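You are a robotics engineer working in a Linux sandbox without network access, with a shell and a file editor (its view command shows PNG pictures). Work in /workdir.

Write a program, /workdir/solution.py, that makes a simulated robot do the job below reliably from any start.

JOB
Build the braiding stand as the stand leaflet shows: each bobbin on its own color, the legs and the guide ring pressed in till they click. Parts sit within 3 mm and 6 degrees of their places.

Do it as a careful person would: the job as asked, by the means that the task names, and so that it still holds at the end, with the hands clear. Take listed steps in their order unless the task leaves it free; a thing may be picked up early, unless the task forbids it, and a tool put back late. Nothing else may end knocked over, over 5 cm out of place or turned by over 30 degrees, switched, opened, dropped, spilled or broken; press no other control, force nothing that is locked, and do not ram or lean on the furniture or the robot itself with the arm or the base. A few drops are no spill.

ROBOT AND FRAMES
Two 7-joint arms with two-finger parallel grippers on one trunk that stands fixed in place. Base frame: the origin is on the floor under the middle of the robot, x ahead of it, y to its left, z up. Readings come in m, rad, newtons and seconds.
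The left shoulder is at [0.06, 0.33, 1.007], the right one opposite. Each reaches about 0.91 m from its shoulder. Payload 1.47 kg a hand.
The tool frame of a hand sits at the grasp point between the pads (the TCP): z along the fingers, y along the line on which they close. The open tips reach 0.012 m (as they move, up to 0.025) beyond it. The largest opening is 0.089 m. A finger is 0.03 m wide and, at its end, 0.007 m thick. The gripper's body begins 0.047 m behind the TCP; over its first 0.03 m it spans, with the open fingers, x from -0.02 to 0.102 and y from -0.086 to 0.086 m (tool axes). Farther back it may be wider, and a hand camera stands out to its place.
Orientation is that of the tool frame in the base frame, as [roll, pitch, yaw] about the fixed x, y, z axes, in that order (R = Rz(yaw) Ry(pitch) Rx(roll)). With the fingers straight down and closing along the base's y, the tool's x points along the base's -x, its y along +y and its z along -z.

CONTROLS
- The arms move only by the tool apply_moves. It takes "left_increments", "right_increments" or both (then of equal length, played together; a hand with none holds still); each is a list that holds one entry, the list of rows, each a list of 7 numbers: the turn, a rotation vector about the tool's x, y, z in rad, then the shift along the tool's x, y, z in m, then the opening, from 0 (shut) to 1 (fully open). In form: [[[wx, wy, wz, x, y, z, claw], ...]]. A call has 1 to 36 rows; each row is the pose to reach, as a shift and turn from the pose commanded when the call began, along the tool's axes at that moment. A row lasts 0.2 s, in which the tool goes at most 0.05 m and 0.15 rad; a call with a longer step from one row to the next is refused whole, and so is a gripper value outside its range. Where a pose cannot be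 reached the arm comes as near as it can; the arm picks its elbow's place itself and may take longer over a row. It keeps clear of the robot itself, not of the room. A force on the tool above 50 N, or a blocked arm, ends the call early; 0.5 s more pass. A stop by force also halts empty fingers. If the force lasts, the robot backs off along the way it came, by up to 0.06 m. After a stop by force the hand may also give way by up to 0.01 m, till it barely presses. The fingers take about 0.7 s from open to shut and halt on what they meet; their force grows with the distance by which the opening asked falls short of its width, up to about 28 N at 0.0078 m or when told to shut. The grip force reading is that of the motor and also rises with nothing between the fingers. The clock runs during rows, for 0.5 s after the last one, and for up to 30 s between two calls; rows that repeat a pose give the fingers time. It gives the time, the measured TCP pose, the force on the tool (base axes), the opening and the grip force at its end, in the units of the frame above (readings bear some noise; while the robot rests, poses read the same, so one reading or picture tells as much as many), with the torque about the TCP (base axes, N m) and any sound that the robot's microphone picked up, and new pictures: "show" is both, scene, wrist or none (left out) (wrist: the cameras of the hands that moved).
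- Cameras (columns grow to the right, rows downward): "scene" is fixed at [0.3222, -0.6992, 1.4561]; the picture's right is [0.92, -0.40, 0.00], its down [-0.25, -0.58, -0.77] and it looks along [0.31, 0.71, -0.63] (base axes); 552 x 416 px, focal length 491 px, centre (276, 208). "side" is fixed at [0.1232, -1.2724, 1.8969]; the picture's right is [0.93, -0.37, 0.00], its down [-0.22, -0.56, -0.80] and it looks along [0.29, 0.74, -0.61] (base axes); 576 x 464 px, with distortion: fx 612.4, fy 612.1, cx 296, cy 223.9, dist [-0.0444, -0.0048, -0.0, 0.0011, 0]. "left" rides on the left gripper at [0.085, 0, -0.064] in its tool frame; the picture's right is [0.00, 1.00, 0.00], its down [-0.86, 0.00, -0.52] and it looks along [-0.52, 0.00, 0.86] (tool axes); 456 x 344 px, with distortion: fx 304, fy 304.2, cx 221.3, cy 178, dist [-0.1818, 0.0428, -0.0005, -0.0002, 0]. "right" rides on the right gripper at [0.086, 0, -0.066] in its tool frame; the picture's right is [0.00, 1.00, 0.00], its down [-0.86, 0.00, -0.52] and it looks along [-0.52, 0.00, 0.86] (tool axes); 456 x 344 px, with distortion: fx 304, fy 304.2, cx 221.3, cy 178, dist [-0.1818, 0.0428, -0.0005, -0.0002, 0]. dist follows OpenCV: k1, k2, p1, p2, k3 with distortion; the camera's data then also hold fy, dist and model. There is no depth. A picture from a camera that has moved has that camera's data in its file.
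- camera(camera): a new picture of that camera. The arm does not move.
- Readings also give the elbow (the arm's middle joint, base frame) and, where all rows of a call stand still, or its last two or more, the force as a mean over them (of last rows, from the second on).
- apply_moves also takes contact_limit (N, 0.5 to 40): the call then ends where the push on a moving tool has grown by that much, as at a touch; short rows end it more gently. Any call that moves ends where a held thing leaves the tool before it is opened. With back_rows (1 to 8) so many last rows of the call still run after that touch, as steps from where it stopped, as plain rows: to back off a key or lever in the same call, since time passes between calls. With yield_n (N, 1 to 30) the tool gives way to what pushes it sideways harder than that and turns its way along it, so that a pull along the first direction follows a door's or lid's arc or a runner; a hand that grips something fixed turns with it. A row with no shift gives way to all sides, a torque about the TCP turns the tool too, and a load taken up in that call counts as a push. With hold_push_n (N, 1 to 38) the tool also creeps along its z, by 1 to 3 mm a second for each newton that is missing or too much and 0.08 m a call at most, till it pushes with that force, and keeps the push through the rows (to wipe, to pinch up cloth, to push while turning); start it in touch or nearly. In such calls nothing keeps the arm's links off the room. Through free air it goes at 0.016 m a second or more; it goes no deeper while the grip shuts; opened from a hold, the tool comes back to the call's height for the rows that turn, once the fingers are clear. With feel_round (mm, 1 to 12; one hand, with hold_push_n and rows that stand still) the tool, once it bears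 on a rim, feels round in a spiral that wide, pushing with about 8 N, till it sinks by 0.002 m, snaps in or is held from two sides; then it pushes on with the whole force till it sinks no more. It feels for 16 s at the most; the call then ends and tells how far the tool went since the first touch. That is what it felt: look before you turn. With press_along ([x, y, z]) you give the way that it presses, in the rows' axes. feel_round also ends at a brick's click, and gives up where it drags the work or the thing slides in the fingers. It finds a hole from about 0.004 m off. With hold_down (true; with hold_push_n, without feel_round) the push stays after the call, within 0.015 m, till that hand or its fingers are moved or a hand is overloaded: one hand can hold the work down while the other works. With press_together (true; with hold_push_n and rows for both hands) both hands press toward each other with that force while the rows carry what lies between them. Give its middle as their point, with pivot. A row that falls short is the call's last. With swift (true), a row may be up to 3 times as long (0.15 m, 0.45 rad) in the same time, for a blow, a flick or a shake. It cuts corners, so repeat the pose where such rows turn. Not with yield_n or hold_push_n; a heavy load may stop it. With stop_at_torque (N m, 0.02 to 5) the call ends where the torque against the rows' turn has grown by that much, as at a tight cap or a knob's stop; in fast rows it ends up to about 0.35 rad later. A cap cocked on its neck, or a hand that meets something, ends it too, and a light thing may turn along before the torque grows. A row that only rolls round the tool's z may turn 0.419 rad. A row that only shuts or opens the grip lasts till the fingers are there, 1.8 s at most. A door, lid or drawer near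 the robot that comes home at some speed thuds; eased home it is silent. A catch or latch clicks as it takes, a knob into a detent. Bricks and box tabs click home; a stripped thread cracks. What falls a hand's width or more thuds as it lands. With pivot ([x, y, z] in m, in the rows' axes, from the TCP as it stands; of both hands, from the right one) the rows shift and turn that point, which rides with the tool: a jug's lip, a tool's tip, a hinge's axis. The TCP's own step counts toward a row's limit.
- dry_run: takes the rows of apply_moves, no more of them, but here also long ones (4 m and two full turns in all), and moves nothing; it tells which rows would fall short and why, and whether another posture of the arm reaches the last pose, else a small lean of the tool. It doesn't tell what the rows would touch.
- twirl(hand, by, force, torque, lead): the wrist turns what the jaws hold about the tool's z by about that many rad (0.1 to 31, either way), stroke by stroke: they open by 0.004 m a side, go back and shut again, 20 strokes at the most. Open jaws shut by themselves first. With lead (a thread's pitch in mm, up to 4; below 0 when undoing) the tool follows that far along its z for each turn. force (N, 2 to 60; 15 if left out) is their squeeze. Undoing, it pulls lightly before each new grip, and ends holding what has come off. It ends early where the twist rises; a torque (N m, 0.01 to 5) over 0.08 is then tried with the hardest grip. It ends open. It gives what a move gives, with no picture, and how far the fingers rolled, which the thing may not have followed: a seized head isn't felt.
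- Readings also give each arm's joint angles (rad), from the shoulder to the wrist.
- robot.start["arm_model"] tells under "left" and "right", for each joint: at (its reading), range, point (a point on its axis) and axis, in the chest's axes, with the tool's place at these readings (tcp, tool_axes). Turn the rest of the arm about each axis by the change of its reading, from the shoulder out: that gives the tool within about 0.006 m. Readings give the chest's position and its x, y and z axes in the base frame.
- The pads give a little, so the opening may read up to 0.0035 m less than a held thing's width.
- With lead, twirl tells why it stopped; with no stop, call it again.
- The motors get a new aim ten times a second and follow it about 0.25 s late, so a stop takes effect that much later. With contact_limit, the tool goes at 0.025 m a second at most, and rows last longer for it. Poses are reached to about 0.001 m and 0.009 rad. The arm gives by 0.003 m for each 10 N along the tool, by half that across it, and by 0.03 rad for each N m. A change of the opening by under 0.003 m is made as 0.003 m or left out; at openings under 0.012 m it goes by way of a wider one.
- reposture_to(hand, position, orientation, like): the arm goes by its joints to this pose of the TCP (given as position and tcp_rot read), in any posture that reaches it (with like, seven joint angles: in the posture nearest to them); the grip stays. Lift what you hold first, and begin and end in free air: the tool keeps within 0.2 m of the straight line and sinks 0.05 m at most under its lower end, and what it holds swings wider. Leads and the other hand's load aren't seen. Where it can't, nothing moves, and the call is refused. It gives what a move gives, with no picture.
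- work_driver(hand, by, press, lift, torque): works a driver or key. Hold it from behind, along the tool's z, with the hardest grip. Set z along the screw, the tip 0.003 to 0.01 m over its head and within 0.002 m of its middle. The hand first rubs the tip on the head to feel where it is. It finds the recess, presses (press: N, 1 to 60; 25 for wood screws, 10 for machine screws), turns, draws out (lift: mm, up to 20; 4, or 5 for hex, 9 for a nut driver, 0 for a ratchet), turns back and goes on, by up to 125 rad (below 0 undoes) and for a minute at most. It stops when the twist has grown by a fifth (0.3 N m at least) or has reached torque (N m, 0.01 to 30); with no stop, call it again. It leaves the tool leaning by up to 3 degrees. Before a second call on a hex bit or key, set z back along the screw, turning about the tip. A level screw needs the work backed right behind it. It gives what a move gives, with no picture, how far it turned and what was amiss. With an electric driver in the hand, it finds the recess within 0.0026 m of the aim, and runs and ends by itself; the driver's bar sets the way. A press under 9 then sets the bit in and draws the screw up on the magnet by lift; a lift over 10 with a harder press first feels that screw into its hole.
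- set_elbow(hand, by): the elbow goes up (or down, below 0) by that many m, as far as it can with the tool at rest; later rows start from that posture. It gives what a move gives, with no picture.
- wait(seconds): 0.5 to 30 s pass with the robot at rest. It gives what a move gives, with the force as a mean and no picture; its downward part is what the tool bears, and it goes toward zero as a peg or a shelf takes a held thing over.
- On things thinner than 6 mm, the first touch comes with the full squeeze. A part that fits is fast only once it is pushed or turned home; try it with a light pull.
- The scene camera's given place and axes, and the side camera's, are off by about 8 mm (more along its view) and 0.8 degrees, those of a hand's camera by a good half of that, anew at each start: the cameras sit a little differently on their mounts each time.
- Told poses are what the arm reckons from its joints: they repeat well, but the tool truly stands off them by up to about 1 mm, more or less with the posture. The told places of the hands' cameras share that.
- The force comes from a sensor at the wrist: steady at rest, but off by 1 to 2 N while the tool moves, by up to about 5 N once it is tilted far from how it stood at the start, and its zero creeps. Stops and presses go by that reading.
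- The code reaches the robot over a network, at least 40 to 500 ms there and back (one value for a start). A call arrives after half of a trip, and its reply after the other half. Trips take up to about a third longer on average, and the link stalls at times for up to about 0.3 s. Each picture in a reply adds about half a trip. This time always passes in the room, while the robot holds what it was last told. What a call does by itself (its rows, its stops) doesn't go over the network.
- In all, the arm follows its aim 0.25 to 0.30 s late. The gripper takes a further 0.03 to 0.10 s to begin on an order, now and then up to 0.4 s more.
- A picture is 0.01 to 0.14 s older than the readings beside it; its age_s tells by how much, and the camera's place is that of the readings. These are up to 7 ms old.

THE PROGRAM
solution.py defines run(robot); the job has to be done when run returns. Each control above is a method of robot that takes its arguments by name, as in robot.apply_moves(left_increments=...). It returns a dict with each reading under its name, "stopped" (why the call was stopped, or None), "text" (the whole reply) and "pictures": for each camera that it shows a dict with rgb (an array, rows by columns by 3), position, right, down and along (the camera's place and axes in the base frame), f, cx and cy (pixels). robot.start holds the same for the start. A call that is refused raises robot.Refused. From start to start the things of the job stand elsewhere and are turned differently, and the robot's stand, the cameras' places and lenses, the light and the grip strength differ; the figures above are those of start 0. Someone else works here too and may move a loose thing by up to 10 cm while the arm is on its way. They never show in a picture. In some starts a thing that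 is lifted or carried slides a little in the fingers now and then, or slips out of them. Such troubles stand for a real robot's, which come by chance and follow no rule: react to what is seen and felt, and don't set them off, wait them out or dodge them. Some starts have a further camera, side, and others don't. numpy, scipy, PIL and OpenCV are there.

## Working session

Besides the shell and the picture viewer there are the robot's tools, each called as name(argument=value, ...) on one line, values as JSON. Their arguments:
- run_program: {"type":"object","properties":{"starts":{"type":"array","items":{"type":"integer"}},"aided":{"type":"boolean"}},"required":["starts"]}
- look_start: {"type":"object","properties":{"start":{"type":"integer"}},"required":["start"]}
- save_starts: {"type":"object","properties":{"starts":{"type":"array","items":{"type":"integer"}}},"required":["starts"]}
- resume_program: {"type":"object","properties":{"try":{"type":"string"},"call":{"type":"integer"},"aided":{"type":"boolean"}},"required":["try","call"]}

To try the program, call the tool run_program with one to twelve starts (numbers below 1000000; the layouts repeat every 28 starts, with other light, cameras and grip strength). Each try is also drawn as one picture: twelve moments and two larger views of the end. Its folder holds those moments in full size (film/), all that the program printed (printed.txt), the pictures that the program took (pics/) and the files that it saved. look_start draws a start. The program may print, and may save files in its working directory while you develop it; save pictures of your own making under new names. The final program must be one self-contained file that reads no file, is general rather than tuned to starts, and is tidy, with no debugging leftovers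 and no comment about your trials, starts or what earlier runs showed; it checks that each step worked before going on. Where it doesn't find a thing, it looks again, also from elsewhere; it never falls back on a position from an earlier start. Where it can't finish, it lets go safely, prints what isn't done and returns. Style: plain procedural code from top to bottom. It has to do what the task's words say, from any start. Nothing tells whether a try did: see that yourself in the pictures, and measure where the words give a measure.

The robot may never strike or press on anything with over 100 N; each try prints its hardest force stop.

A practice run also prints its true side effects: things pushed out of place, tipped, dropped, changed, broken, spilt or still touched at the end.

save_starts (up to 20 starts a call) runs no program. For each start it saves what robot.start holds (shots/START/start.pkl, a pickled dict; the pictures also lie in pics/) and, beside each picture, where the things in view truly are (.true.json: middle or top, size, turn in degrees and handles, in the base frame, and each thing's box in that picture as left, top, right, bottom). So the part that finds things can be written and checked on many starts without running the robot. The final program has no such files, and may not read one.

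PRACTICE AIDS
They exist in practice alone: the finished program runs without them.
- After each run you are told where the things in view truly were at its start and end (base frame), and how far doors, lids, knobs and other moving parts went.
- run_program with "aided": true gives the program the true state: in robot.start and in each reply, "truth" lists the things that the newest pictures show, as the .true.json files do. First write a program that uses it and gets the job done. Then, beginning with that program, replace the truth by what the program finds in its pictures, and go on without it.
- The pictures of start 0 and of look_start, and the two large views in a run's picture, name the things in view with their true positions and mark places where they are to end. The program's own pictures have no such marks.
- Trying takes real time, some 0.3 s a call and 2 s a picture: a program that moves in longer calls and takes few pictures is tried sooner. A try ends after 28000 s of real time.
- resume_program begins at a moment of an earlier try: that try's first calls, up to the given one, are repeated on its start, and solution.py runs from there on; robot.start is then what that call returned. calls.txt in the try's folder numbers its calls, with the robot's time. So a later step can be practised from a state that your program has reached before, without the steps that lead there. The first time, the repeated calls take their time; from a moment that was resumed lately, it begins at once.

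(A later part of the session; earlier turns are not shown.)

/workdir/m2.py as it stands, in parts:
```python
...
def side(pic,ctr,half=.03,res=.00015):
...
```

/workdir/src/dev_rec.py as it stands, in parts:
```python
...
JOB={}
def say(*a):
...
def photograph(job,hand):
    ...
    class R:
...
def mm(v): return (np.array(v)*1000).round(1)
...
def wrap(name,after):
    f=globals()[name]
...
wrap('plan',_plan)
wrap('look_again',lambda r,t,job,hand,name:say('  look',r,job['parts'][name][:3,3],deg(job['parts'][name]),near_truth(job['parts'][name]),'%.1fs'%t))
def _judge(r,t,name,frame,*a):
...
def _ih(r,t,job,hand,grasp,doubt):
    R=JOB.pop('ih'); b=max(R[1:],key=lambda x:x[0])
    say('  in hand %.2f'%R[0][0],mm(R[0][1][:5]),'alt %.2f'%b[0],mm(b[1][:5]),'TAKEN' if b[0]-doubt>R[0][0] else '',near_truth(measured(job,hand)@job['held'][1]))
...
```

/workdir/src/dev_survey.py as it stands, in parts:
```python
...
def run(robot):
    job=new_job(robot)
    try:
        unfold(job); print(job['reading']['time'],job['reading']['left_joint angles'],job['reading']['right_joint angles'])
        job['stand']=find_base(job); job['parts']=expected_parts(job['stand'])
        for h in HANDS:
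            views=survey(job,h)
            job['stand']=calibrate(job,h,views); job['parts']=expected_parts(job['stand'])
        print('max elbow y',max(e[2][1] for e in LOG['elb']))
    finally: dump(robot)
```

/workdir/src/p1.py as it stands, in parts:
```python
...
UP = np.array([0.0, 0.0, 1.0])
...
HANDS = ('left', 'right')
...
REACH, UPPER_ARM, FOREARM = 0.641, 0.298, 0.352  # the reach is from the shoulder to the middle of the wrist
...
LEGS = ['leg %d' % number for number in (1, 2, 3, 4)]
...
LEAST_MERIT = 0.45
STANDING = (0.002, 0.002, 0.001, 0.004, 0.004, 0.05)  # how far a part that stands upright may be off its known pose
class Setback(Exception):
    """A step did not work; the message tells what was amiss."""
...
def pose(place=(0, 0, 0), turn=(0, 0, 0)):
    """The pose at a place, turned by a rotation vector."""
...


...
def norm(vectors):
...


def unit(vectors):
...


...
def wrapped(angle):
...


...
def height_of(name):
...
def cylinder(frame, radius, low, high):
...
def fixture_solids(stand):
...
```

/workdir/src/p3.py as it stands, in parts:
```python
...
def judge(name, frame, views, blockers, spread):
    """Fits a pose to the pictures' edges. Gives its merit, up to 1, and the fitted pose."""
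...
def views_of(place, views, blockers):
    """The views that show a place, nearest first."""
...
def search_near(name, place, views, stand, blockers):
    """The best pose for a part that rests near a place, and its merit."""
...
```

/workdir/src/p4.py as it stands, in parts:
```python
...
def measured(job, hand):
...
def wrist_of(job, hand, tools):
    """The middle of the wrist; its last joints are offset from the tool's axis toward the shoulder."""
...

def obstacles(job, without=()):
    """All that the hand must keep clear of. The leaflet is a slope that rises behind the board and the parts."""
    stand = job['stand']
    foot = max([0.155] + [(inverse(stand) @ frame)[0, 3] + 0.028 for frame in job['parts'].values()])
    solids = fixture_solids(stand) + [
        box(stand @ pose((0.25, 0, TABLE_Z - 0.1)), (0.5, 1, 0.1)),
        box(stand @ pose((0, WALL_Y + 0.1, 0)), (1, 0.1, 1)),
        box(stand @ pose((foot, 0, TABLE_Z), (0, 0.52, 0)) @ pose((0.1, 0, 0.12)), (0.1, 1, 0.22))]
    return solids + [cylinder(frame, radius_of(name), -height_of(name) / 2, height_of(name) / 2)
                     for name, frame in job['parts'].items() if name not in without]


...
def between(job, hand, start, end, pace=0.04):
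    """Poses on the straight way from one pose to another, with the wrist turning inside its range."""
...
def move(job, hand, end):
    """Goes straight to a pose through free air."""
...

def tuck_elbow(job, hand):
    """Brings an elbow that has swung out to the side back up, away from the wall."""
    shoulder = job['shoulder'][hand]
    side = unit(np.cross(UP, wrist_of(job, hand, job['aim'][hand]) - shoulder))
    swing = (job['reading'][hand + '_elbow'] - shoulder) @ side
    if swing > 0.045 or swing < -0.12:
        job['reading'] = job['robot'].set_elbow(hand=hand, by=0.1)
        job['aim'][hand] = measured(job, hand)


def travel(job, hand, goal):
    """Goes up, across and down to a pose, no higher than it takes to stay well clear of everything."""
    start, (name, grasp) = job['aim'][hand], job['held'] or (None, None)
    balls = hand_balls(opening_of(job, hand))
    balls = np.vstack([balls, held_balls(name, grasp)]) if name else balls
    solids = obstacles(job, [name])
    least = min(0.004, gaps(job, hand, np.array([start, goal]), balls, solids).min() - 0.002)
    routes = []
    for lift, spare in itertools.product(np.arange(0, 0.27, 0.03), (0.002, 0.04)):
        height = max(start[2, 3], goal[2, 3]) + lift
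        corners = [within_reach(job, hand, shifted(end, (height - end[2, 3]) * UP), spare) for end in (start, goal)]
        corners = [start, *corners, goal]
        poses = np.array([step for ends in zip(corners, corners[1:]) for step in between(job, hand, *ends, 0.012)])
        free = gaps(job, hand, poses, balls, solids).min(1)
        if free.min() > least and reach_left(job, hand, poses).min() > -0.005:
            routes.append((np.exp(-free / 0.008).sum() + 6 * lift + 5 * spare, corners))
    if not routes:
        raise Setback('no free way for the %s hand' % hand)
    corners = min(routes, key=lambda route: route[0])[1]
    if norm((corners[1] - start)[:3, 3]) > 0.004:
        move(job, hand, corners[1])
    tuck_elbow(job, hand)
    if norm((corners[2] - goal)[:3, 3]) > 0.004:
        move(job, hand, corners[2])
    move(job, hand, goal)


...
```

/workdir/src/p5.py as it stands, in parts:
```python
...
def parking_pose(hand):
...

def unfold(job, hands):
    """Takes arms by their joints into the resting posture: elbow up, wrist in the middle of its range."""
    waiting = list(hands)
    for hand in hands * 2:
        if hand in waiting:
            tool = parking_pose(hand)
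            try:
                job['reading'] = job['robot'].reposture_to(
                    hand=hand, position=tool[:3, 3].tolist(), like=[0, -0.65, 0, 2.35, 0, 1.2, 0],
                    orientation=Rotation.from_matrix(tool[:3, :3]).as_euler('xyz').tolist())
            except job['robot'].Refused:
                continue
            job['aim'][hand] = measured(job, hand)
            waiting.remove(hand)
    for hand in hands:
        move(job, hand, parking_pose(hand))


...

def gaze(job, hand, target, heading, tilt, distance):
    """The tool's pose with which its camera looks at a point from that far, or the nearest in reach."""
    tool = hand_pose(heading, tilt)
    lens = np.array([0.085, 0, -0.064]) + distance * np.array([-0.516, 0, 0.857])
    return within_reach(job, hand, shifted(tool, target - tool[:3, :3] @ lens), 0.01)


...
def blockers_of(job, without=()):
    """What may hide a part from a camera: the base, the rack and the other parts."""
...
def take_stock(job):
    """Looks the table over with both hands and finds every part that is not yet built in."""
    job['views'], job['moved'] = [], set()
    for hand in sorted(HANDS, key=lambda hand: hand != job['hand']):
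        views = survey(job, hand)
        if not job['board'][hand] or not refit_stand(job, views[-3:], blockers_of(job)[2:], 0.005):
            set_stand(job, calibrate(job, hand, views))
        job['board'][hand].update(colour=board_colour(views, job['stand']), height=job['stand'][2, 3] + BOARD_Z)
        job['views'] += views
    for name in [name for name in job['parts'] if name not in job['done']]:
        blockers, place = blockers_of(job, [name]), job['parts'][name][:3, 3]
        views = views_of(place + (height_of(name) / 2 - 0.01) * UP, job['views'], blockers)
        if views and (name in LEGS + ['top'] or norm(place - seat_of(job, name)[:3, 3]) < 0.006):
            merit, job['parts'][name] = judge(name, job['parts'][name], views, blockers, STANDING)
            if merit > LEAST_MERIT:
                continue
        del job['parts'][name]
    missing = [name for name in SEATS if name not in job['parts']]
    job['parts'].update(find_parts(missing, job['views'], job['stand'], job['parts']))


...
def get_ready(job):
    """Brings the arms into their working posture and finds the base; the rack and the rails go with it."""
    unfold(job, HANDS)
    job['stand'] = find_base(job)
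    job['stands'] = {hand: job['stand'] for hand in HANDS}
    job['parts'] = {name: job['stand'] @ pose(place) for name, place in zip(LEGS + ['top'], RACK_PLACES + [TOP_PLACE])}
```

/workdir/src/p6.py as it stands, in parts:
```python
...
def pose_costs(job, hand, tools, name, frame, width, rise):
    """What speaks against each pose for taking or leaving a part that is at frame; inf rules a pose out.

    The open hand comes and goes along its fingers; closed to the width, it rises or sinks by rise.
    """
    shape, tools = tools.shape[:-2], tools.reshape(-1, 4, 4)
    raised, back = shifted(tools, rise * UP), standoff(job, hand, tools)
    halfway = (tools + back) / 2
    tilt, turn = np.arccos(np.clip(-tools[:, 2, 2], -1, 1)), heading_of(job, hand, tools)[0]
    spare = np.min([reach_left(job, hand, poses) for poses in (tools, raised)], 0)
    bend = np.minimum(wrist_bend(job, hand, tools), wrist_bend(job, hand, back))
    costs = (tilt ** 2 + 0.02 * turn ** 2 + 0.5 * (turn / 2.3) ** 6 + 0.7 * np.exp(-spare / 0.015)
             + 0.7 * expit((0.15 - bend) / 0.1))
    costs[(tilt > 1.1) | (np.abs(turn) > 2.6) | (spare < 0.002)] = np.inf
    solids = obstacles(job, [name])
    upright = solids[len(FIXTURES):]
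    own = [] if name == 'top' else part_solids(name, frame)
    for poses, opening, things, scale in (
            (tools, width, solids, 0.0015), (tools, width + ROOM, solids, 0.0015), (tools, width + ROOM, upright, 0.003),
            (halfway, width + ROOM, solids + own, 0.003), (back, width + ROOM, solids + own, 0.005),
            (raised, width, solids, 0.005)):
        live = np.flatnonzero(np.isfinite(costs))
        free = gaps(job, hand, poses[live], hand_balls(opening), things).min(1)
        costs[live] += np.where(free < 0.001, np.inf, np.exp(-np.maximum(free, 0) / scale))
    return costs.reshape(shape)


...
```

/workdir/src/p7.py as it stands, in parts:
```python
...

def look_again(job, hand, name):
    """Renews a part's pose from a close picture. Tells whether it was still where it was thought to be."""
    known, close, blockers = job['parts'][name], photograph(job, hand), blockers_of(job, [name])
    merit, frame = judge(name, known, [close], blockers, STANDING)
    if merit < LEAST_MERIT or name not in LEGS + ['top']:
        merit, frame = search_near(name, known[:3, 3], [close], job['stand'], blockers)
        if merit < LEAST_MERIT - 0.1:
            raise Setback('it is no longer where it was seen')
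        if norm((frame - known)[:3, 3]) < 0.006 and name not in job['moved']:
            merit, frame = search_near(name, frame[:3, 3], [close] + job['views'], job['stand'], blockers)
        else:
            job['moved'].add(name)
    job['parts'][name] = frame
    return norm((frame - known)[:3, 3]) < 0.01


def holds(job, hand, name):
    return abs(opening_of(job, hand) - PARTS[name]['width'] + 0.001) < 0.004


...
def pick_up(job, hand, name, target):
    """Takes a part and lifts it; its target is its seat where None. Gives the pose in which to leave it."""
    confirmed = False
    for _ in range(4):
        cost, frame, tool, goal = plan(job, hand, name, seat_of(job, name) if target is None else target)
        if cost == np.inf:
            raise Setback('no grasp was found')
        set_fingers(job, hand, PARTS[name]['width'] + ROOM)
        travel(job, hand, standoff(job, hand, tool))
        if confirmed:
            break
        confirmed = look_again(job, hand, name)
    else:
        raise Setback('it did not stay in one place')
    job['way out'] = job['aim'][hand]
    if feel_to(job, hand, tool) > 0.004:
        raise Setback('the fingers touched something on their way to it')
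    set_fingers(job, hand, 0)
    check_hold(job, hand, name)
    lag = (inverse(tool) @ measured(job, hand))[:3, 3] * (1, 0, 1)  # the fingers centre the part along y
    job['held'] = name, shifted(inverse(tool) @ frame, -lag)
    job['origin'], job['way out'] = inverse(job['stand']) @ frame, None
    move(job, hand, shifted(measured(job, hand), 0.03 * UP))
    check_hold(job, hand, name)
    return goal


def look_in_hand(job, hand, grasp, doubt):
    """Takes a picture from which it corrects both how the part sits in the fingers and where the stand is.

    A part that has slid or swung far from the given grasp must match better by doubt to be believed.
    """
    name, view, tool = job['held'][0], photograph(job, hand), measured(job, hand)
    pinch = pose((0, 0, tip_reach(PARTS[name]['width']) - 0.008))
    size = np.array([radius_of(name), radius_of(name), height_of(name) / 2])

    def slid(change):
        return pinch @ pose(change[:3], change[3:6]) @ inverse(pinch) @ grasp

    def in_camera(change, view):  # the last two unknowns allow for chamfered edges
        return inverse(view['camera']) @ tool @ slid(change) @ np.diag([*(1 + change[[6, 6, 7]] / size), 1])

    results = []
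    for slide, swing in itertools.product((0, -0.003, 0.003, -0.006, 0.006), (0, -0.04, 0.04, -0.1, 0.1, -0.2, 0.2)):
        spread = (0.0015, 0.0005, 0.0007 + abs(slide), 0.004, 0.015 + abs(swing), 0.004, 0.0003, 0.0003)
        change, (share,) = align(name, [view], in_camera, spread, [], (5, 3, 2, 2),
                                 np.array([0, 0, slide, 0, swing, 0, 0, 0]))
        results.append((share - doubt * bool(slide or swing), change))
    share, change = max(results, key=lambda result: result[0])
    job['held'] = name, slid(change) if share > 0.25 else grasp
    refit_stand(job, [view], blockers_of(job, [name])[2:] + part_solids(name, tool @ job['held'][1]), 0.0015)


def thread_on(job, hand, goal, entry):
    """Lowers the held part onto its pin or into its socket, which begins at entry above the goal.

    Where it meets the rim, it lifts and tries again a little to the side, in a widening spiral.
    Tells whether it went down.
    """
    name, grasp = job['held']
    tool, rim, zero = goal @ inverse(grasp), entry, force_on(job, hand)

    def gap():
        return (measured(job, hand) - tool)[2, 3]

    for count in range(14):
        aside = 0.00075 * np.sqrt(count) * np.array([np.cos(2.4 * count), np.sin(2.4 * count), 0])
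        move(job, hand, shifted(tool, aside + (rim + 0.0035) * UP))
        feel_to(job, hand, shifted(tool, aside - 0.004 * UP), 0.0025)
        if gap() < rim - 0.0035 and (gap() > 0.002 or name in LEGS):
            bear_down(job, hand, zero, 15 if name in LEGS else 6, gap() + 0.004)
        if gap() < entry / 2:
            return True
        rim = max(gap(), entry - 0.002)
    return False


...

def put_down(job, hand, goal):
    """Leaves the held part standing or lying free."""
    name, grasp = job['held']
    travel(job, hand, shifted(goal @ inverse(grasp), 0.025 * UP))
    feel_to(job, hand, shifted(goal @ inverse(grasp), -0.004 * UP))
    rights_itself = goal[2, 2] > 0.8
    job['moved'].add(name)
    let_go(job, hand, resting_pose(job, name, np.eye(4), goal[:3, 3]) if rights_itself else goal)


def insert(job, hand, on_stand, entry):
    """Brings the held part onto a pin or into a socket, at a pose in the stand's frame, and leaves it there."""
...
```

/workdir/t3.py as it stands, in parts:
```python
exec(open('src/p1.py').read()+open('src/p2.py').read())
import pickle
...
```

```bash
cd /workdir; cat > ed.py <<'E'
def sub(f,a,b,n=1):
    s=open(f).read(); assert s.count(a)>=1,(f,a); assert n==0 or s.count(a)==n,(f,a,s.count(a)); open(f,'w').write(s.replace(a,b))
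def swap(f,first,nxt,new):
    s=open(f).read(); a=s.index(first); b=s.index(nxt,a+1) if nxt else len(s); open(f,'w').write(s[:a]+new+s[b:])
E
python - <<'E'
from ed import *
# stock
sub('src/p5.py',"job['views'], job['moved'] = [], set()","job['views'] = []")
sub('src/p5.py',"views_of(place + (height_of(name) / 2 - 0.01) * UP, job['views'], blockers)","views_of(place, job['views'], blockers)")
swap('src/p7.py','def look_again','def holds','''def look_again(job, hand, name):
    """Renews a part's pose with a close picture, and checks that it is still where the survey showed it."""
    frame, close, blockers = job['parts'][name], photograph(job, hand), blockers_of(job, [name])
    if name not in LEGS + ['top']:
        frame = search_near(name, frame[:3, 3], [close] + job['views'], job['stand'], blockers)[1]
    merit, seen = judge(name, frame, [close], blockers, STANDING)
    if merit < LEAST_MERIT - 0.1 or norm((seen - frame)[:3, 3]) > 0.005:
        raise Setback('it is no longer where it was seen')
    job['parts'][name] = seen if name in LEGS + ['top'] else frame


''')
sub('src/p7.py','''    confirmed = False
    for _ in range(4):
        cost''','''    for looked in (False, True):
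        cost''')
sub('src/p7.py','''        if confirmed:
            break
        confirmed = look_again(job, hand, name)
    else:
        raise Setback('it did not stay in one place')
''','''        if not looked:
            look_again(job, hand, name)
''')
sub('src/p7.py','''    job['moved'].add(name)
    let_go''','''    let_go''')
sub('src/p7.py','''    for slide, swing in itertools.product((0, -0.003, 0.003, -0.006, 0.006), (0, -0.04, 0.04, -0.1, 0.1, -0.2, 0.2)):
        spread = (0.0015, 0.0005, 0.0007 + abs(slide), 0.004, 0.015 + abs(swing), 0.004, 0.0003, 0.0003)
''','''    roll, twist = (0.01, 0.04) if name == 'top' else (0.004, 0.004)  # the top rolls on the finger in its bore
    for slide, swing in itertools.product(0.003 * np.arange(-2, 4), 0.04 * np.array([0, 1, 2.5, 5, 8, 11, -1, -2.5, -5, -8, -11])):
        spread = (0.0015 + 0.01 * abs(swing), 0.0007, 0.0007 + abs(slide), roll, 0.015 + abs(swing), twist, 0.0003, 0.0003)
''')
sub('src/p7.py',"        if gap() < entry / 2:\n            return True","        if gap() < entry / 2:\n            return norm((measured(job, hand) - tool)[:2, 3]) < 0.0045")
sub('src/p7.py','''            put_down(job, hand, goal)
            return
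''','''            put_down(job, hand, goal)
            take_stock(job)
            return
''')
# obstacles with the parked hand
sub('src/p4.py','def obstacles(job, without=()):','def obstacles(job, hand, without=()):')
sub('src/p4.py','''    solids = fixture_solids(stand) + [
''','''    other = parking_pose(HANDS[hand == 'left'])[:3, 3]
    solids = fixture_solids(stand) + [
        cylinder(pose(other), 0.11, -0.04, 0.5),
''')
sub('src/p4.py',"obstacles(job, [name])","obstacles(job, hand, [name])")
sub('src/p6.py',"obstacles(job, [name])","obstacles(job, hand, [name])")
sub('src/p6.py','''             + 0.7 * expit((0.15 - bend) / 0.1))''','''             + 0.7 * expit((0.15 - bend) / 0.1) + expit((across - 0.52) / 0.02))''')
sub('src/p6.py','''    costs = (tilt ** 2''','''    across = np.abs(tools[:, 1, 3] - job['shoulder'][hand][1])
    costs = (tilt ** 2''')
sub('src/p4.py','''def travel(job''','''def swing_over(job, hand, end):
    """Goes straight to a pose. Where the upper arm passes through the upright, its joint is first turned
    toward that pose; else the elbow would swing out to the side."""
    poses = np.array(between(job, hand, job['aim'][hand], end, 0.012))
    arms = wrist_of(job, hand, poses) - job['shoulder'][hand]
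    leans = np.abs(norm(arms - 0.052 * unit(arms * (1, 1, 0)) - 0.293 * UP) - FOREARM)
    wanted = np.arctan2(arms[-1, 1], arms[-1, 0]) * job['robot'].start['arm_model'][hand]['axis'][0][2]
    if leans.min() < 0.02 and abs(wanted - job['reading'][hand + '_joint angles'][0]) > 0.45:
        move(job, hand, poses[leans.argmin()])
        joints = np.array(job['reading'][hand + '_joint angles'])
        joints[[0, 2]] = wanted, wrapped(joints[0] + joints[2] - wanted)
        reposture(job, hand, job['aim'][hand], joints)
    move(job, hand, end)


def travel(job''')
sub('src/p4.py','''        move(job, hand, corners[2])
    move(job, hand, goal)''','''        swing_over(job, hand, corners[2])
    swing_over(job, hand, goal)''')
sub('src/p4.py','''def tuck_elbow''','''def reposture(job, hand, tool, joints):
    """Goes by the joints to a pose, in the posture nearest to those angles. Tells whether the arm could."""
    try:
        job['reading'] = job['robot'].reposture_to(
            hand=hand, position=tool[:3, 3].tolist(), like=[float(angle) for angle in joints],
            orientation=Rotation.from_matrix(tool[:3, :3]).as_euler('xyz').tolist())
    except job['robot'].Refused:
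        return False
    job['aim'][hand] = measured(job, hand)
    return True


def tuck_elbow''')
swap('src/p5.py','def unfold','def gaze','''def unfold(job):
    """Takes the arms into the resting posture: elbow up, wrist in the middle of its range."""
    waiting = list(HANDS)
    for hand in HANDS * 2:
        if hand in waiting and reposture(job, hand, parking_pose(hand), RESTING_JOINTS):
            waiting.remove(hand)
    for hand in HANDS:
        move(job, hand, parking_pose(hand))


def park(job, hand):
    """Takes a hand off the table and unwinds its arm if the joints have drifted."""
    travel(job, hand, parking_pose(hand))
    if np.abs(job['reading'][hand + '_joint angles'][::2]).max() > 1:
        reposture(job, hand, parking_pose(hand), RESTING_JOINTS)


''')
sub('src/p5.py',"unfold(job, HANDS)","unfold(job)")
sub('src/p1.py',"ROOM = ","RESTING_JOINTS = (0, -0.65, 0, 2.35, 0, 1.2, 0)\nROOM = ")
sub('src/dev_rec.py',"wrap('look_again',lambda r,t,job,hand,name:say('  look',r,","wrap('reposture',lambda r,t,job,hand,tool,j:say('  reposture',hand,r,np.round(j,2),np.round(job['reading'][hand+'_joint angles'],2),mm((measured(job,hand)-tool)[:3,3]),job['reading'].get('stopped') or ''))\nwrap('look_again',lambda r,t,job,hand,name:say('  look',")
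sub('src/dev_rec.py',"R=JOB.pop('ih'); b=max(R[1:],key=lambda x:x[0])","R=JOB.pop('ih'); R.insert(0,R.pop(22)); b=max(R[1:],key=lambda x:x[0])")
E
./mk.sh src/dev_rec.py; python -c "import solution"; cat t10.py; grep -n "moved'\]" src/p*.py
```

```text
1452 solution.py
# planner + travel on a mock robot
from dev import *
import dev
def mock(L,verbose=True):
    job=dict(shoulder=SH,parts=dict(L['parts']),stand=L['stand'],stands={h:L['stand'] for h in HANDS},done=[],held=None,views=[],hand='left',clicks=0,claw={h:.089 for h in HANDS},aim={h:parking_pose(h) for h in HANDS})
    def _send(job,hand,poses,loaded=False,**o):
        job['aim'][hand]=poses[-1]
        if reach_left(job,hand,np.array(poses)).min()<-.005: print('   OUT OF REACH')
    dev.send=_send; dev.measured=lambda job,h:job['aim'][h]; dev.tuck_elbow=lambda *a:None
    dev.opening_of=lambda job,h:max(job['claw'][h],PARTS[job['cur']]['width'] if job['claw'][h]==0 else 0)
    dev.look_again=lambda *a:True; dev.look_in_hand=lambda *a:None; dev.in_seat=lambda *a:True; dev.force_on=lambda *a:np.zeros(3); dev.bear_down=lambda *a:None
    dev.feel_to=lambda job,h,end:(_send(job,h,[end if dev.sys._getframe(1).f_code.co_name!='lower_onto' else shifted(end,.004*UP)]),0)[1]
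    def _plan(job,hand,name,target):
        r=PL(job,hand,name,target); job['last']=(hand,r); return r
    dev.plan=_plan
    def _pc(*a):
        r=PC(*a); job['pc']=(a[2],r); return r
    dev.pose_costs=_pc
    out=[]
    for name in SEATS:
        job['cur']=name
        for k in range(4):
            if name in job['done']: break
            t0=time.time(); msg=''
            try: build_in(job,name)
            except Setback as e:
                msg=str(e)
                if 'click' in msg: 
                    job['done'].append(name); T,c=job['pc']; c=c+8*(1+T[:,2,2]); msg='press %.0f/%.1f'%(deg(T[c.argmin()]),c.min())
                else:
                    msg='!!!! '+msg; job['done'].append(name); job['held']=None; job['parts'][name]=seat_of(job,name); job['aim']={h:parking_pose(h) for h in HANDS}
            h,r=job['last']
            if r[1] is None: out.append((name,np.inf,msg)); continue
            g=inverse(r[2])@r[1]; pl=r[3]@inverse(g)
            out.append((name,r[0],'%s %s pick %2.0f/%4.1f place %2.0f/%4.1f g%s %s %.0fs'%(h[0],'seat' if name in job['done'] else 'RELAY%.0f'%(180-deg(r[3])),deg(r[2]),heading_of(job,h,r[2])[0],deg(pl),heading_of(job,h,pl)[0],(g[:3,3]*1000).round(0),msg,time.time()-t0)))
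    return out
PL,PC=dev.plan,dev.pose_costs
deg=lambda f:180-np.degrees(np.arccos(np.clip(f[2,2],-1,1)))
if __name__=='__main__':
    lim=float(sys.argv[1])
    for k in sys.argv[2:]:
        print('layout',k)
        for n,c,m in mock(pickle.load(open('layouts/%02d.pkl'%int(k),'rb'))):
            if c>lim or '!!' in m or 'RELAY' in m: print('  %-13s %.2f %s'%(n,c,m))
```

```bash
cd /workdir; (for i in $(seq 1 240); do echo $(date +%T) $(free -m | awk '/Mem/{print $3}') $(ps -eo rss,args | grep -i python | grep -v grep | awk '{printf "%d ",$1/1024}'); sleep 15; done > /tmp/mem.txt 2>&1 &)
```

```text
(no output)
```

run_program(starts=[2,3,5,7,8,9,11,14], aided=true)

```text
start 2: the program ran to its end; ended at 829 s after 488 calls; force stops 0; side effects: none; picture: runs/018_start2/film.png
truly, at the start (base frame, m): large counterweight middle [0.505, -0.199, 0.755], turned 28.0 degrees; small counterweight middle [0.621, -0.463, 0.747], turned 69.0 degrees; wound bobbin middle [0.73, 0.179, 0.766], turned -135.0 degrees; wound bobbin middle [0.635, 0.235, 0.766], turned -158.0 degrees; wound bobbin middle [0.496, -0.074, 0.766], turned 128.0 degrees; wound bobbin middle [0.707, 0.273, 0.755], turned -180.0 degrees; round stand top middle [0.71, -0.31, 0.77], turned -90.0 degrees; stand leg middle [0.56, 0.085, 0.823], turned -90.0 degrees; stand leg middle [0.62, 0.085, 0.823], turned -90.0 degrees; stand leg middle [0.68, 0.085, 0.823], turned -90.0 degrees; stand leg middle [0.74, 0.085, 0.823], turned -90.0 degrees; guide ring middle [0.487, -0.36, 0.758], turned 90.0 degrees; stand parts board middle [0.65, -0.085, 0.753], turned -90.0 degrees; stand base middle [0.69, -0.085, 0.776], turned -90.0 degrees
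truly, at the end (base frame, m): large counterweight middle [0.691, -0.085, 0.778], turned -3.0 degrees; small counterweight middle [0.691, -0.085, 0.792], turned 88.0 degrees; wound bobbin middle [0.69, -0.152, 0.789], turned -122.0 degrees; wound bobbin middle [0.757, -0.086, 0.789], turned -109.0 degrees; wound bobbin middle [0.625, -0.084, 0.789], turned 137.0 degrees; wound bobbin middle [0.69, -0.019, 0.789], turned 135.0 degrees; round stand top middle [0.69, -0.085, 0.893], turned -90.0 degrees; stand leg middle [0.726, -0.121, 0.828], turned -126.0 degrees; stand leg middle [0.726, -0.049, 0.828], turned -100.0 degrees; stand leg middle [0.654, -0.121, 0.828], turned -141.0 degrees; stand leg middle [0.654, -0.049, 0.828], turned -95.0 degrees; guide ring middle [0.69, -0.085, 0.899], turned -180.0 degrees
green bobbin: no free way for the left hand
leg 1: stopped in row 8 (left hand): the arm was blocked (forearm on something outside); the commanded pose is now the measured one

start 3: the program ran to its end; ended at 2387 s after 1119 calls; force stops 0; side effects: none; picture: runs/018_start3/film.png
truly, at the start (base frame, m): large counterweight middle [0.576, -0.036, 0.755], turned -94.0 degrees; small counterweight middle [0.652, -0.208, 0.755], turned -174.0 degrees; wound bobbin middle [0.635, 0.304, 0.766], turned 71.0 degrees; wound bobbin middle [0.693, 0.425, 0.755], turned -7.0 degrees; wound bobbin middle [0.563, 0.381, 0.766], turned -32.0 degrees; wound bobbin middle [0.723, 0.294, 0.766], turned -40.0 degrees; round stand top middle [0.76, -0.16, 0.77], turned -90.0 degrees; stand leg middle [0.61, 0.235, 0.823], turned -90.0 degrees; stand leg middle [0.67, 0.235, 0.823], turned -90.0 degrees; stand leg middle [0.73, 0.235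, 0.823], turned -90.0 degrees; stand leg middle [0.79, 0.235, 0.823], turned -90.0 degrees; guide ring middle [0.526, -0.278, 0.754], turned 8.0 degrees
truly, at the end (base frame, m): large counterweight middle [0.741, 0.064, 0.778], turned -104.0 degrees; small counterweight middle [0.74, 0.065, 0.792], turned -93.0 degrees; wound bobbin middle [0.741, -0.002, 0.789], turned 70.0 degrees; wound bobbin middle [0.806, 0.064, 0.789], turned -108.0 degrees; wound bobbin middle [0.675, 0.064, 0.789], turned -22.0 degrees; wound bobbin middle [0.74, 0.131, 0.789], turned 109.0 degrees; round stand top middle [0.74, 0.064, 0.893], turned 0.0 degrees; stand leg middle [0.776, 0.029, 0.828], turned -60.0 degrees; stand leg middle [0.776, 0.101, 0.828], turned -54.0 degrees; stand leg middle [0.704, 0.029, 0.828], turned -105.0 degrees; stand leg middle [0.704, 0.101, 0.828], turned -109.0 degrees; guide ring middle [0.566, 0.038, 0.758], turned 28.0 degrees
not done: ring

start 5: the program ran to its end; ended at 661 s after 405 calls; force stops 0; side effects: none; picture: runs/018_start5/film.png
truly, at the start (base frame, m): large counterweight middle [0.451, -0.062, 0.755], turned -5.0 degrees; small counterweight middle [0.426, -0.215, 0.752], turned -67.0 degrees; wound bobbin middle [0.698, 0.194, 0.766], turned 36.0 degrees; wound bobbin middle [0.469, 0.114, 0.766], turned 136.0 degrees; wound bobbin middle [0.497, 0.184, 0.766], turned -119.0 degrees; wound bobbin middle [0.716, 0.379, 0.766], turned -8.0 degrees; round stand top middle [0.66, -0.16, 0.77], turned -90.0 degrees; stand leg middle [0.51, 0.235, 0.823], turned -90.0 degrees; stand leg middle [0.57, 0.235, 0.823], turned -90.0 degrees; stand leg middle [0.63, 0.235, 0.823], turned -90.0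 degrees; stand leg middle [0.69, 0.235, 0.823], turned -90.0 degrees; guide ring middle [0.527, -0.147, 0.758], turned -43.0 degrees; stand parts board middle [0.6, 0.065, 0.753], turned -90.0 degrees; stand base middle [0.64, 0.065, 0.776], turned -90.0 degrees
truly, at the end (base frame, m): large counterweight middle [0.64, 0.065, 0.778], turned -6.0 degrees; small counterweight middle [0.639, 0.064, 0.792], turned 50.0 degrees; wound bobbin middle [0.64, -0.002, 0.789], turned -151.0 degrees; wound bobbin middle [0.707, 0.065, 0.789], turned 84.0 degrees; wound bobbin middle [0.574, 0.065, 0.789], turned -36.0 degrees; wound bobbin middle [0.641, 0.131, 0.789], turned -43.0 degrees; round stand top middle [0.64, 0.065, 0.893], turned 0.0 degrees; stand leg middle [0.676, 0.029, 0.828], turned -135.0 degrees; stand leg middle [0.676, 0.101, 0.828], turned -100.0 degrees; stand leg middle [0.604, 0.029, 0.828], turned -106.0 degrees; stand leg middle [0.604, 0.101, 0.828], turned -95.0 degrees; guide ring middle [0.64, 0.065, 0.899], turned -41.0 degrees

start 7: the program ran to its end; ended at 741 s after 470 calls; force stops 0; side effects: none; picture: runs/018_start7/film.png
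truly, at the start (base frame, m): large counterweight middle [0.566, -0.127, 0.755], turned 21.0 degrees; small counterweight middle [0.557, -0.235, 0.755], turned 91.0 degrees; wound bobbin middle [0.803, 0.196, 0.766], turned 154.0 degrees; wound bobbin middle [0.542, 0.266, 0.766], turned 167.0 degrees; wound bobbin middle [0.468, 0.063, 0.758], turned -156.0 degrees; wound bobbin middle [0.646, 0.359, 0.761], turned 47.0 degrees; round stand top middle [0.71, -0.21, 0.77], turned -90.0 degrees; stand leg middle [0.56, 0.185, 0.823], turned -90.0 degrees; stand leg middle [0.62, 0.185, 0.823], turned -90.0 degrees; stand leg middle [0.68, 0.185, 0.823], turned -90.0 degrees; stand leg middle [0.74, 0.185, 0.823], turned -90.0 degrees; guide ring middle [0.473, -0.222, 0.756], turned 2.0 degrees; stand parts board middle [0.65, 0.015, 0.753], turned -90.0 degrees; stand base middle [0.69, 0.015, 0.776], turned -90.0 degrees
truly, at the end (base frame, m): large counterweight middle [0.691, 0.015, 0.778], turned 25.0 degrees; small counterweight middle [0.69, 0.015, 0.792], turned 160.0 degrees; wound bobbin middle [0.69, -0.051, 0.789], turned 153.0 degrees; wound bobbin middle [0.756, 0.015, 0.789], turned -107.0 degrees; wound bobbin middle [0.625, 0.015, 0.789], turned -152.0 degrees; wound bobbin middle [0.691, 0.081, 0.789], turned -42.0 degrees; round stand top middle [0.691, 0.014, 0.893], turned 0.0 degrees; stand leg middle [0.726, -0.021, 0.828], turned -59.0 degrees; stand leg middle [0.726, 0.051, 0.828], turned -96.0 degrees; stand leg middle [0.654, -0.021, 0.828], turned -107.0 degrees; stand leg middle [0.654, 0.051, 0.828], turned -100.0 degrees; guide ring middle [0.691, 0.014, 0.899], turned -94.0 degrees

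start 8: the program ran to its end; ended at 770 s after 441 calls; force stops 0; side effects: none; picture: runs/018_start8/film.png
truly, at the start (base frame, m): large counterweight middle [0.469, -0.131, 0.751], turned 21.0 degrees; small counterweight middle [0.6, -0.343, 0.755], turned 175.0 degrees; wound bobbin middle [0.766, 0.133, 0.766], turned 153.0 degrees; wound bobbin middle [0.76, 0.213, 0.766], turned 122.0 degrees; wound bobbin middle [0.51, 0.274, 0.755], turned 179.0 degrees; wound bobbin middle [0.668, 0.153, 0.766], turned 18.0 degrees; round stand top middle [0.71, -0.31, 0.77], turned -90.0 degrees; stand leg middle [0.56, 0.085, 0.823], turned -90.0 degrees; stand leg middle [0.62, 0.085, 0.823], turned -90.0 degrees; stand leg middle [0.68, 0.085, 0.823], turned -90.0 degrees; stand leg middle [0.74, 0.085, 0.823], turned -90.0 degrees; guide ring middle [0.48, -0.356, 0.757], turned 170.0 degrees; stand parts board middle [0.65, -0.085, 0.753], turned -90.0 degrees; stand base middle [0.69, -0.085, 0.776], turned -90.0 degrees
truly, at the end (base frame, m): large counterweight middle [0.691, -0.086, 0.778], turned -46.0 degrees; small counterweight middle [0.691, -0.085, 0.792], turned -150.0 degrees; wound bobbin middle [0.691, -0.151, 0.789], turned 158.0 degrees; wound bobbin middle [0.757, -0.086, 0.789], turned 158.0 degrees; wound bobbin middle [0.625, -0.085, 0.789], turned 19.0 degrees; wound bobbin middle [0.691, -0.019, 0.789], turned 57.0 degrees; round stand top middle [0.69, -0.085, 0.893], turned -90.0 degrees; stand leg middle [0.726, -0.121, 0.828], turned -98.0 degrees; stand leg middle [0.726, -0.049, 0.828], turned -100.0 degrees; stand leg middle [0.654, -0.121, 0.828], turned -142.0 degrees; stand leg middle [0.654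, -0.049, 0.828], turned -101.0 degrees; guide ring middle [0.69, -0.085, 0.899], turned -67.0 degrees
blue bobbin: no free way for the left hand

start 9: the program ran to its end; ended at 852 s after 524 calls; force stops 0; side effects: none; picture: runs/018_start9/film.png
truly, at the start (base frame, m): large counterweight middle [0.471, -0.035, 0.752], turned -94.0 degrees; small counterweight middle [0.601, -0.374, 0.747], turned -34.0 degrees; wound bobbin middle [0.672, 0.285, 0.766], turned 133.0 degrees; wound bobbin middle [0.579, 0.179, 0.766], turned 51.0 degrees; wound bobbin middle [0.61, 0.308, 0.761], turned -161.0 degrees; wound bobbin middle [0.692, 0.094, 0.766], turned 46.0 degrees; round stand top middle [0.71, -0.26, 0.77], turned -90.0 degrees; stand leg middle [0.56, 0.135, 0.823], turned -90.0 degrees; stand leg middle [0.62, 0.135, 0.823], turned -90.0 degrees; stand leg middle [0.68, 0.135, 0.823], turned -90.0 degrees; stand leg middle [0.74, 0.135, 0.823], turned -90.0 degrees; guide ring middle [0.523, -0.236, 0.758], turned -70.0 degrees; stand parts board middle [0.65, -0.035, 0.753], turned -90.0 degrees; stand base middle [0.69, -0.035, 0.776], turned -90.0 degrees
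truly, at the end (base frame, m): large counterweight middle [0.691, -0.035, 0.778], turned 16.0 degrees; small counterweight middle [0.691, -0.035, 0.792], turned 81.0 degrees; wound bobbin middle [0.691, -0.102, 0.789], turned 153.0 degrees; wound bobbin middle [0.756, -0.035, 0.789], turned 157.0 degrees; wound bobbin middle [0.625, -0.036, 0.789], turned -137.0 degrees; wound bobbin middle [0.69, 0.03, 0.789], turned 40.0 degrees; round stand top middle [0.69, -0.036, 0.893], turned 0.0 degrees; stand leg middle [0.726, -0.071, 0.828], turned -105.0 degrees; stand leg middle [0.726, 0.001, 0.828], turned -135.0 degrees; stand leg middle [0.654, -0.071, 0.828], turned -106.0 degrees; stand leg middle [0.654, 0.001, 0.828], turned -107.0 degrees; guide ring middle [0.69, -0.036, 0.899], turned -114.0 degrees
green bobbin: the fingers touched something on their way to it

start 11: the program ran to its end; ended at 722 s after 617 calls; force stops 0; side effects: none; picture: runs/018_start11/film.png
truly, at the start (base frame, m): large counterweight middle [0.495, 0.083, 0.755], turned -179.0 degrees; small counterweight middle [0.622, -0.202, 0.755], turned 36.0 degrees; wound bobbin middle [0.652, 0.316, 0.766], turned 69.0 degrees; wound bobbin middle [0.812, 0.271, 0.766], turned 29.0 degrees; wound bobbin middle [0.491, 0.217, 0.766], turned -37.0 degrees; wound bobbin middle [0.449, 0.248, 0.755], turned -88.0 degrees; round stand top middle [0.71, -0.16, 0.77], turned -90.0 degrees; stand leg middle [0.56, 0.235, 0.823], turned -90.0 degrees; stand leg middle [0.62, 0.235, 0.823], turned -90.0 degrees; stand leg middle [0.68, 0.235, 0.823], turned -90.0 degrees; stand leg middle [0.74, 0.235, 0.823], turned -90.0 degrees; guide ring middle [0.541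, -0.275, 0.755], turned 73.0 degrees; stand parts board middle [0.65, 0.065, 0.753], turned -90.0 degrees; stand base middle [0.69, 0.065, 0.776], turned -90.0 degrees
truly, at the end (base frame, m): large counterweight middle [0.691, 0.064, 0.778], turned 170.0 degrees; small counterweight middle [0.69, 0.066, 0.792], turned 41.0 degrees; wound bobbin middle [0.652, 0.316, 0.766], turned 69.0 degrees; wound bobbin middle [0.757, 0.065, 0.789], turned 103.0 degrees; wound bobbin middle [0.491, 0.217, 0.766], turned -37.0 degrees; wound bobbin middle [0.449, 0.249, 0.755], turned -89.0 degrees; round stand top middle [0.71, -0.16, 0.77], turned -90.0 degrees; stand leg middle [0.56, 0.235, 0.823], turned -90.0 degrees; stand leg middle [0.62, 0.235, 0.823], turned -90.0 degrees; stand leg middle [0.68, 0.235, 0.823], turned -90.0 degrees; stand leg middle [0.74, 0.235, 0.823], turned -90.0 degrees; guide ring middle [0.541, -0.275, 0.755], turned 73.0 degrees; stand base middle [0.69, 0.065, 0.776], turned -90.0 degrees; stand parts board middle [0.65, 0.065, 0.753], turned -90.0 degrees; stand leaflet middle [0.991, 0.098, 0.873], turned -88.0 degrees
out: the left arm fell short of a pose
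a view was left out: the left arm fell short of a pose
green bobbin: the left arm fell short of a pose
a view was left out: the left arm fell short of a pose
a view was left out: the left arm fell short of a pose
a view was left out: the left arm fell short of a pose
a view was left out: the left arm fell short of a pose
a view was left out: the left arm fell short of a pose
a view was left out: the left arm fell short of a pose
green bobbin: the left arm fell short of a pose
a view was left out: the left arm fell short of a pose
a view was left out: the left arm fell short of a pose
a view was left out: the left arm fell short of a pose
a view was left out: the left arm fell short of a pose
a view was left out: the left arm fell short of a pose
a view was left out: the left arm fell short of a pose
green bobbin: the left arm fell short of a pose
a view was left out: the left arm fell short of a pose
a view was left out: the left arm fell short of a pose
a view was left out: the left arm fell short of a pose
a view was left out: the left arm fell short of a pose
a view was left out: the left arm fell short of a pose
a view was left out: the left arm fell short of a pose
green bobbin: the left arm fell short of a pose
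a view was left out: the left arm fell short of a pose
a view was left out: the left arm fell short of a pose
a view was left out: the left arm fell short of a pose
a view was left out: the left arm fell short of a pose
a view was left out: the left arm fell short of a pose
a view was left out: the left arm fell short of a pose
green bobbin: the left arm fell short of a pose
a view was left out: the left arm fell short of a pose
a view was left out: the left arm fell short of a pose
a view was left out: the left arm fell short of a pose
a view was left out: the left arm fell short of a pose
a view was left out: the left arm fell short of a pose
a view was left out: the left arm fell short of a pose
green bobbin: the left arm fell short of a pose
a view was left out: the left arm fell short of a pose
a view was left out: the left arm fell short of a pose
a view was left out: the left arm fell short of a pose
a view was left out: the left arm fell short of a pose
a view was left out: the left arm fell short of a pose
a view was left out: the left arm fell short of a pose
green bobbin: the left arm fell short of a pose
not done: green bobbin, yellow bobbin, blue bobbin, leg 1, leg 2, leg 3, leg 4, top, ring

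start 14: the program ran to its end; ended at 709 s after 395 calls; force stops 0; side effects: none; picture: runs/018_start14/film.png
truly, at the start (base frame, m): large counterweight middle [0.424, 0.048, 0.752], turned 83.0 degrees; small counterweight middle [0.723, -0.378, 0.755], turned -83.0 degrees; wound bobbin middle [0.538, 0.138, 0.766], turned 167.0 degrees; wound bobbin middle [0.611, 0.042, 0.766], turned -168.0 degrees; wound bobbin middle [0.598, 0.258, 0.761], turned 66.0 degrees; wound bobbin middle [0.799, 0.219, 0.755], turned -93.0 degrees; round stand top middle [0.66, -0.31, 0.77], turned -90.0 degrees; stand leg middle [0.51, 0.085, 0.823], turned -90.0 degrees; stand leg middle [0.57, 0.085, 0.823], turned -90.0 degrees; stand leg middle [0.63, 0.085, 0.823], turned -90.0 degrees; stand leg middle [0.69, 0.085, 0.823], turned -90.0 degrees; guide ring middle [0.546, -0.353, 0.758], turned 10.0 degrees; stand parts board middle [0.6, -0.085, 0.753], turned -90.0 degrees; stand base middle [0.64, -0.085, 0.776], turned -90.0 degrees
truly, at the end (base frame, m): large counterweight middle [0.641, -0.085, 0.778], turned 118.0 degrees; small counterweight middle [0.641, -0.084, 0.792], turned -13.0 degrees; wound bobbin middle [0.641, -0.151, 0.789], turned 8.0 degrees; wound bobbin middle [0.707, -0.086, 0.789], turned 172.0 degrees; wound bobbin middle [0.574, -0.086, 0.789], turned 85.0 degrees; wound bobbin middle [0.641, -0.019, 0.789], turned 61.0 degrees; round stand top middle [0.641, -0.085, 0.893], turned -90.0 degrees; stand leg middle [0.676, -0.121, 0.828], turned -85.0 degrees; stand leg middle [0.676, -0.049, 0.828], turned -94.0 degrees; stand leg middle [0.604, -0.121, 0.828], turned -105.0 degrees; stand leg middle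 [0.604, -0.049, 0.828], turned -112.0 degrees; guide ring middle [0.641, -0.085, 0.899], turned 34.0 degrees
```

```bash
cd /workdir; ls -l --time-style=full-iso runs/018*/log.txt | awk '{print $7,$9}'; sort -k2 -n /tmp/mem.txt | tail -2; for s in 2 8 9 11; do echo == $s; grep -v "take_stock\|align\|bear_down" runs/018_start$s/log.txt | grep -m2 -B5 SETBACK | cut -c1-270 ; done
```

```text
21:45:08.056783388 runs/018_start11/log.txt
21:49:38.584050725 runs/018_start14/log.txt
21:51:24.441830315 runs/018_start2/log.txt
22:16:50.256958283 runs/018_start3/log.txt
21:49:08.838893981 runs/018_start5/log.txt
21:51:33.993880749 runs/018_start7/log.txt
21:50:59.386513540 runs/018_start8/log.txt
21:53:55.490591795 runs/018_start9/log.txt
21:35:12 2119 15 14 4 3 253 14 4 3 251 14 14 4 3 258 4 3 249 14 4 3 257 14 4 3 259 14 4 3 257 14 4 3 286
21:36:57 2154 15 14 4 3 253 14 4 3 271 14 14 4 3 258 4 3 267 14 4 3 257 14 4 3 259 14 4 3 311 14 4 3 256
== 2
 219.1   judge in_seat red bobbin 0.61 [ 0.  -0.1 -1. ]
 219.1   plan left 2.97 pick tilt 30 turn 1.6 place tilt 60 turn 1.1 grasp [-0.  -0.  23.7] 0.5s
 219.1   plan right none
 219.1 CHOOSE green bobbin left seat 0.9s
 219.1   plan left 2.97 pick tilt 30 turn 1.6 place tilt 60 turn 1.1 grasp [-0.  -0.  23.7] 0.5s
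 221.5 SETBACK no free way for the left hand
--
 444.6   plan left 1.03 pick tilt 30 turn -1.0 place tilt 30 turn -0.0 grasp [-19.    0.   53.4] 1.1s
 444.6   plan right 0.43 pick tilt 10 turn -0.4 place tilt 10 turn 0.0 grasp [-6.6  0.  57.9] 1.2s
 444.6 CHOOSE leg 1 right seat 2.3s
 452.9   reposture left True [ 0.08  0.    0.44  1.78 -0.    1.08  0.11] [ 0.98  0.   -0.46  1.78 -0.    1.08  0.1 ] [-0.1  0.3  0.7] 
 455.0     move l [0.4246 0.2377 1.0896] lag [ 44.6 -72.3  -0.4] F [ 0.3  0.3 -0.9] op 0.0437  stopped in row 8 (left hand): the arm was blocked (forearm on something outside); the commanded pose is now the measured one [0.801, -0.588, -0.403, 2.236, -0.286, 1.246, 0.37
 455.0 SETBACK stopped in row 8 (left hand): the arm was blocked (forearm on something outside); the commanded pose is now the measured one
== 8
 307.2   judge in_seat yellow bobbin 0.62 [ 0.5 -0.2 -1.4]
 307.2   plan left 1.24 pick tilt 30 turn -0.8 place tilt 30 turn -0.3 grasp [ 0.   0.  21.7] 0.4s
 307.2   plan right none
 307.2 CHOOSE blue bobbin left seat 1.1s
 307.2   plan left 1.24 pick tilt 30 turn -0.8 place tilt 30 turn -0.3 grasp [ 0.   0.  21.7] 0.4s
 309.9 SETBACK no free way for the left hand
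== 9
 233.7   search 0.71 (array([ 0.1, -0.2,  0.2]), 0.2)
 233.7   judge look_again green bobbin 0.70 [ 1.1  0.8 -0.8]
 233.7   look [0.6908 0.0953 0.7667] 0.2 truth wound bobbin err [-1.2  1.3  0.7] tilt 0 3.9s
 233.7   plan left 1.40 pick tilt 20 turn -1.5 place tilt 20 turn -1.8 grasp [-7.   0.  21.7] 0.6s
 243.3     feel_to l [0.6851 0.0764 0.802 ] lag [-1.1 -5.6 17.4] F [-0.9 -0.6  0.5] op 0.0441  touch 
 243.3 SETBACK the fingers touched something on their way to it
== 11
 301.8     move l [0.6219 0.152  0.9635] lag [-62.4  33.    0.4] F [-0.7  0.3 -0.4] op 0.0292   [-2.391, -1.258, 1.728, 0.471, -2.436, -1.506, 1.934]
 302.6     move l [0.6219 0.1515 0.9636] lag [-62.4  32.5   0.5] F [-0.5  0.3 -0.3] op 0.0292   [-2.414, -1.264, 1.73, 0.426, -2.433, -1.522, 1.948]
 303.5     move l [0.6219 0.1516 0.9638] lag [-62.4  32.6   0.7] F [-0.4  0.2 -0.4] op 0.0292   [-2.414, -1.264, 1.73, 0.428, -2.433, -1.522, 1.948]
 304.4     move l [0.6219 0.1516 0.9637] lag [-62.4  32.6   0.6] F [-0.4  0.3 -0.3] op 0.0292   [-2.414, -1.264, 1.73, 0.428, -2.433, -1.522, 1.948]
 305.2     move l [0.6219 0.1516 0.9637] lag [-62.4  32.6   0.6] F [-0.5  0.4 -0.3] op 0.0292   [-2.414, -1.264, 1.73, 0.428, -2.433, -1.522, 1.948]
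 305.2 SETBACK the left arm fell short of a pose
--
 333.0     move l [0.6158 0.389  1.0607] lag [-43.3 -22.8  -1.3] F [-1.   0.6  0.2] op 0.0435   [0.307, 0.993, -1.525, 0.81, -1.927, -1.656, 3.067]
 333.9     move l [0.6155 0.3892 1.0604] lag [-43.6 -22.6  -1.6] F [-0.9  0.4  0.1] op 0.0435   [0.314, 0.991, -1.527, 0.822, -1.93, -1.653, 3.068]
 334.7     move l [0.6143 0.3892 1.0591] lag [-44.8 -22.6  -2.9] F [-0.9  0.5  0.3] op 0.0435   [0.328, 0.99, -1.532, 0.846, -1.936, -1.646, 3.067]
 335.6     move l [0.6145 0.3904 1.0587] lag [-44.6 -21.4  -3.3] F [-1.1  0.5  0.1] op 0.0435   [0.333, 0.99, -1.534, 0.859, -1.936, -1.641, 3.072]
 336.4     move l [0.614  0.39   1.0573] lag [-45.1 -21.8  -4.7] F [-1.   0.6  0.4] op 0.0435   [0.351, 1.007, -1.581, 0.887, -1.902, -1.649, 3.061]
 336.4 SETBACK the left arm fell short of a pose
```

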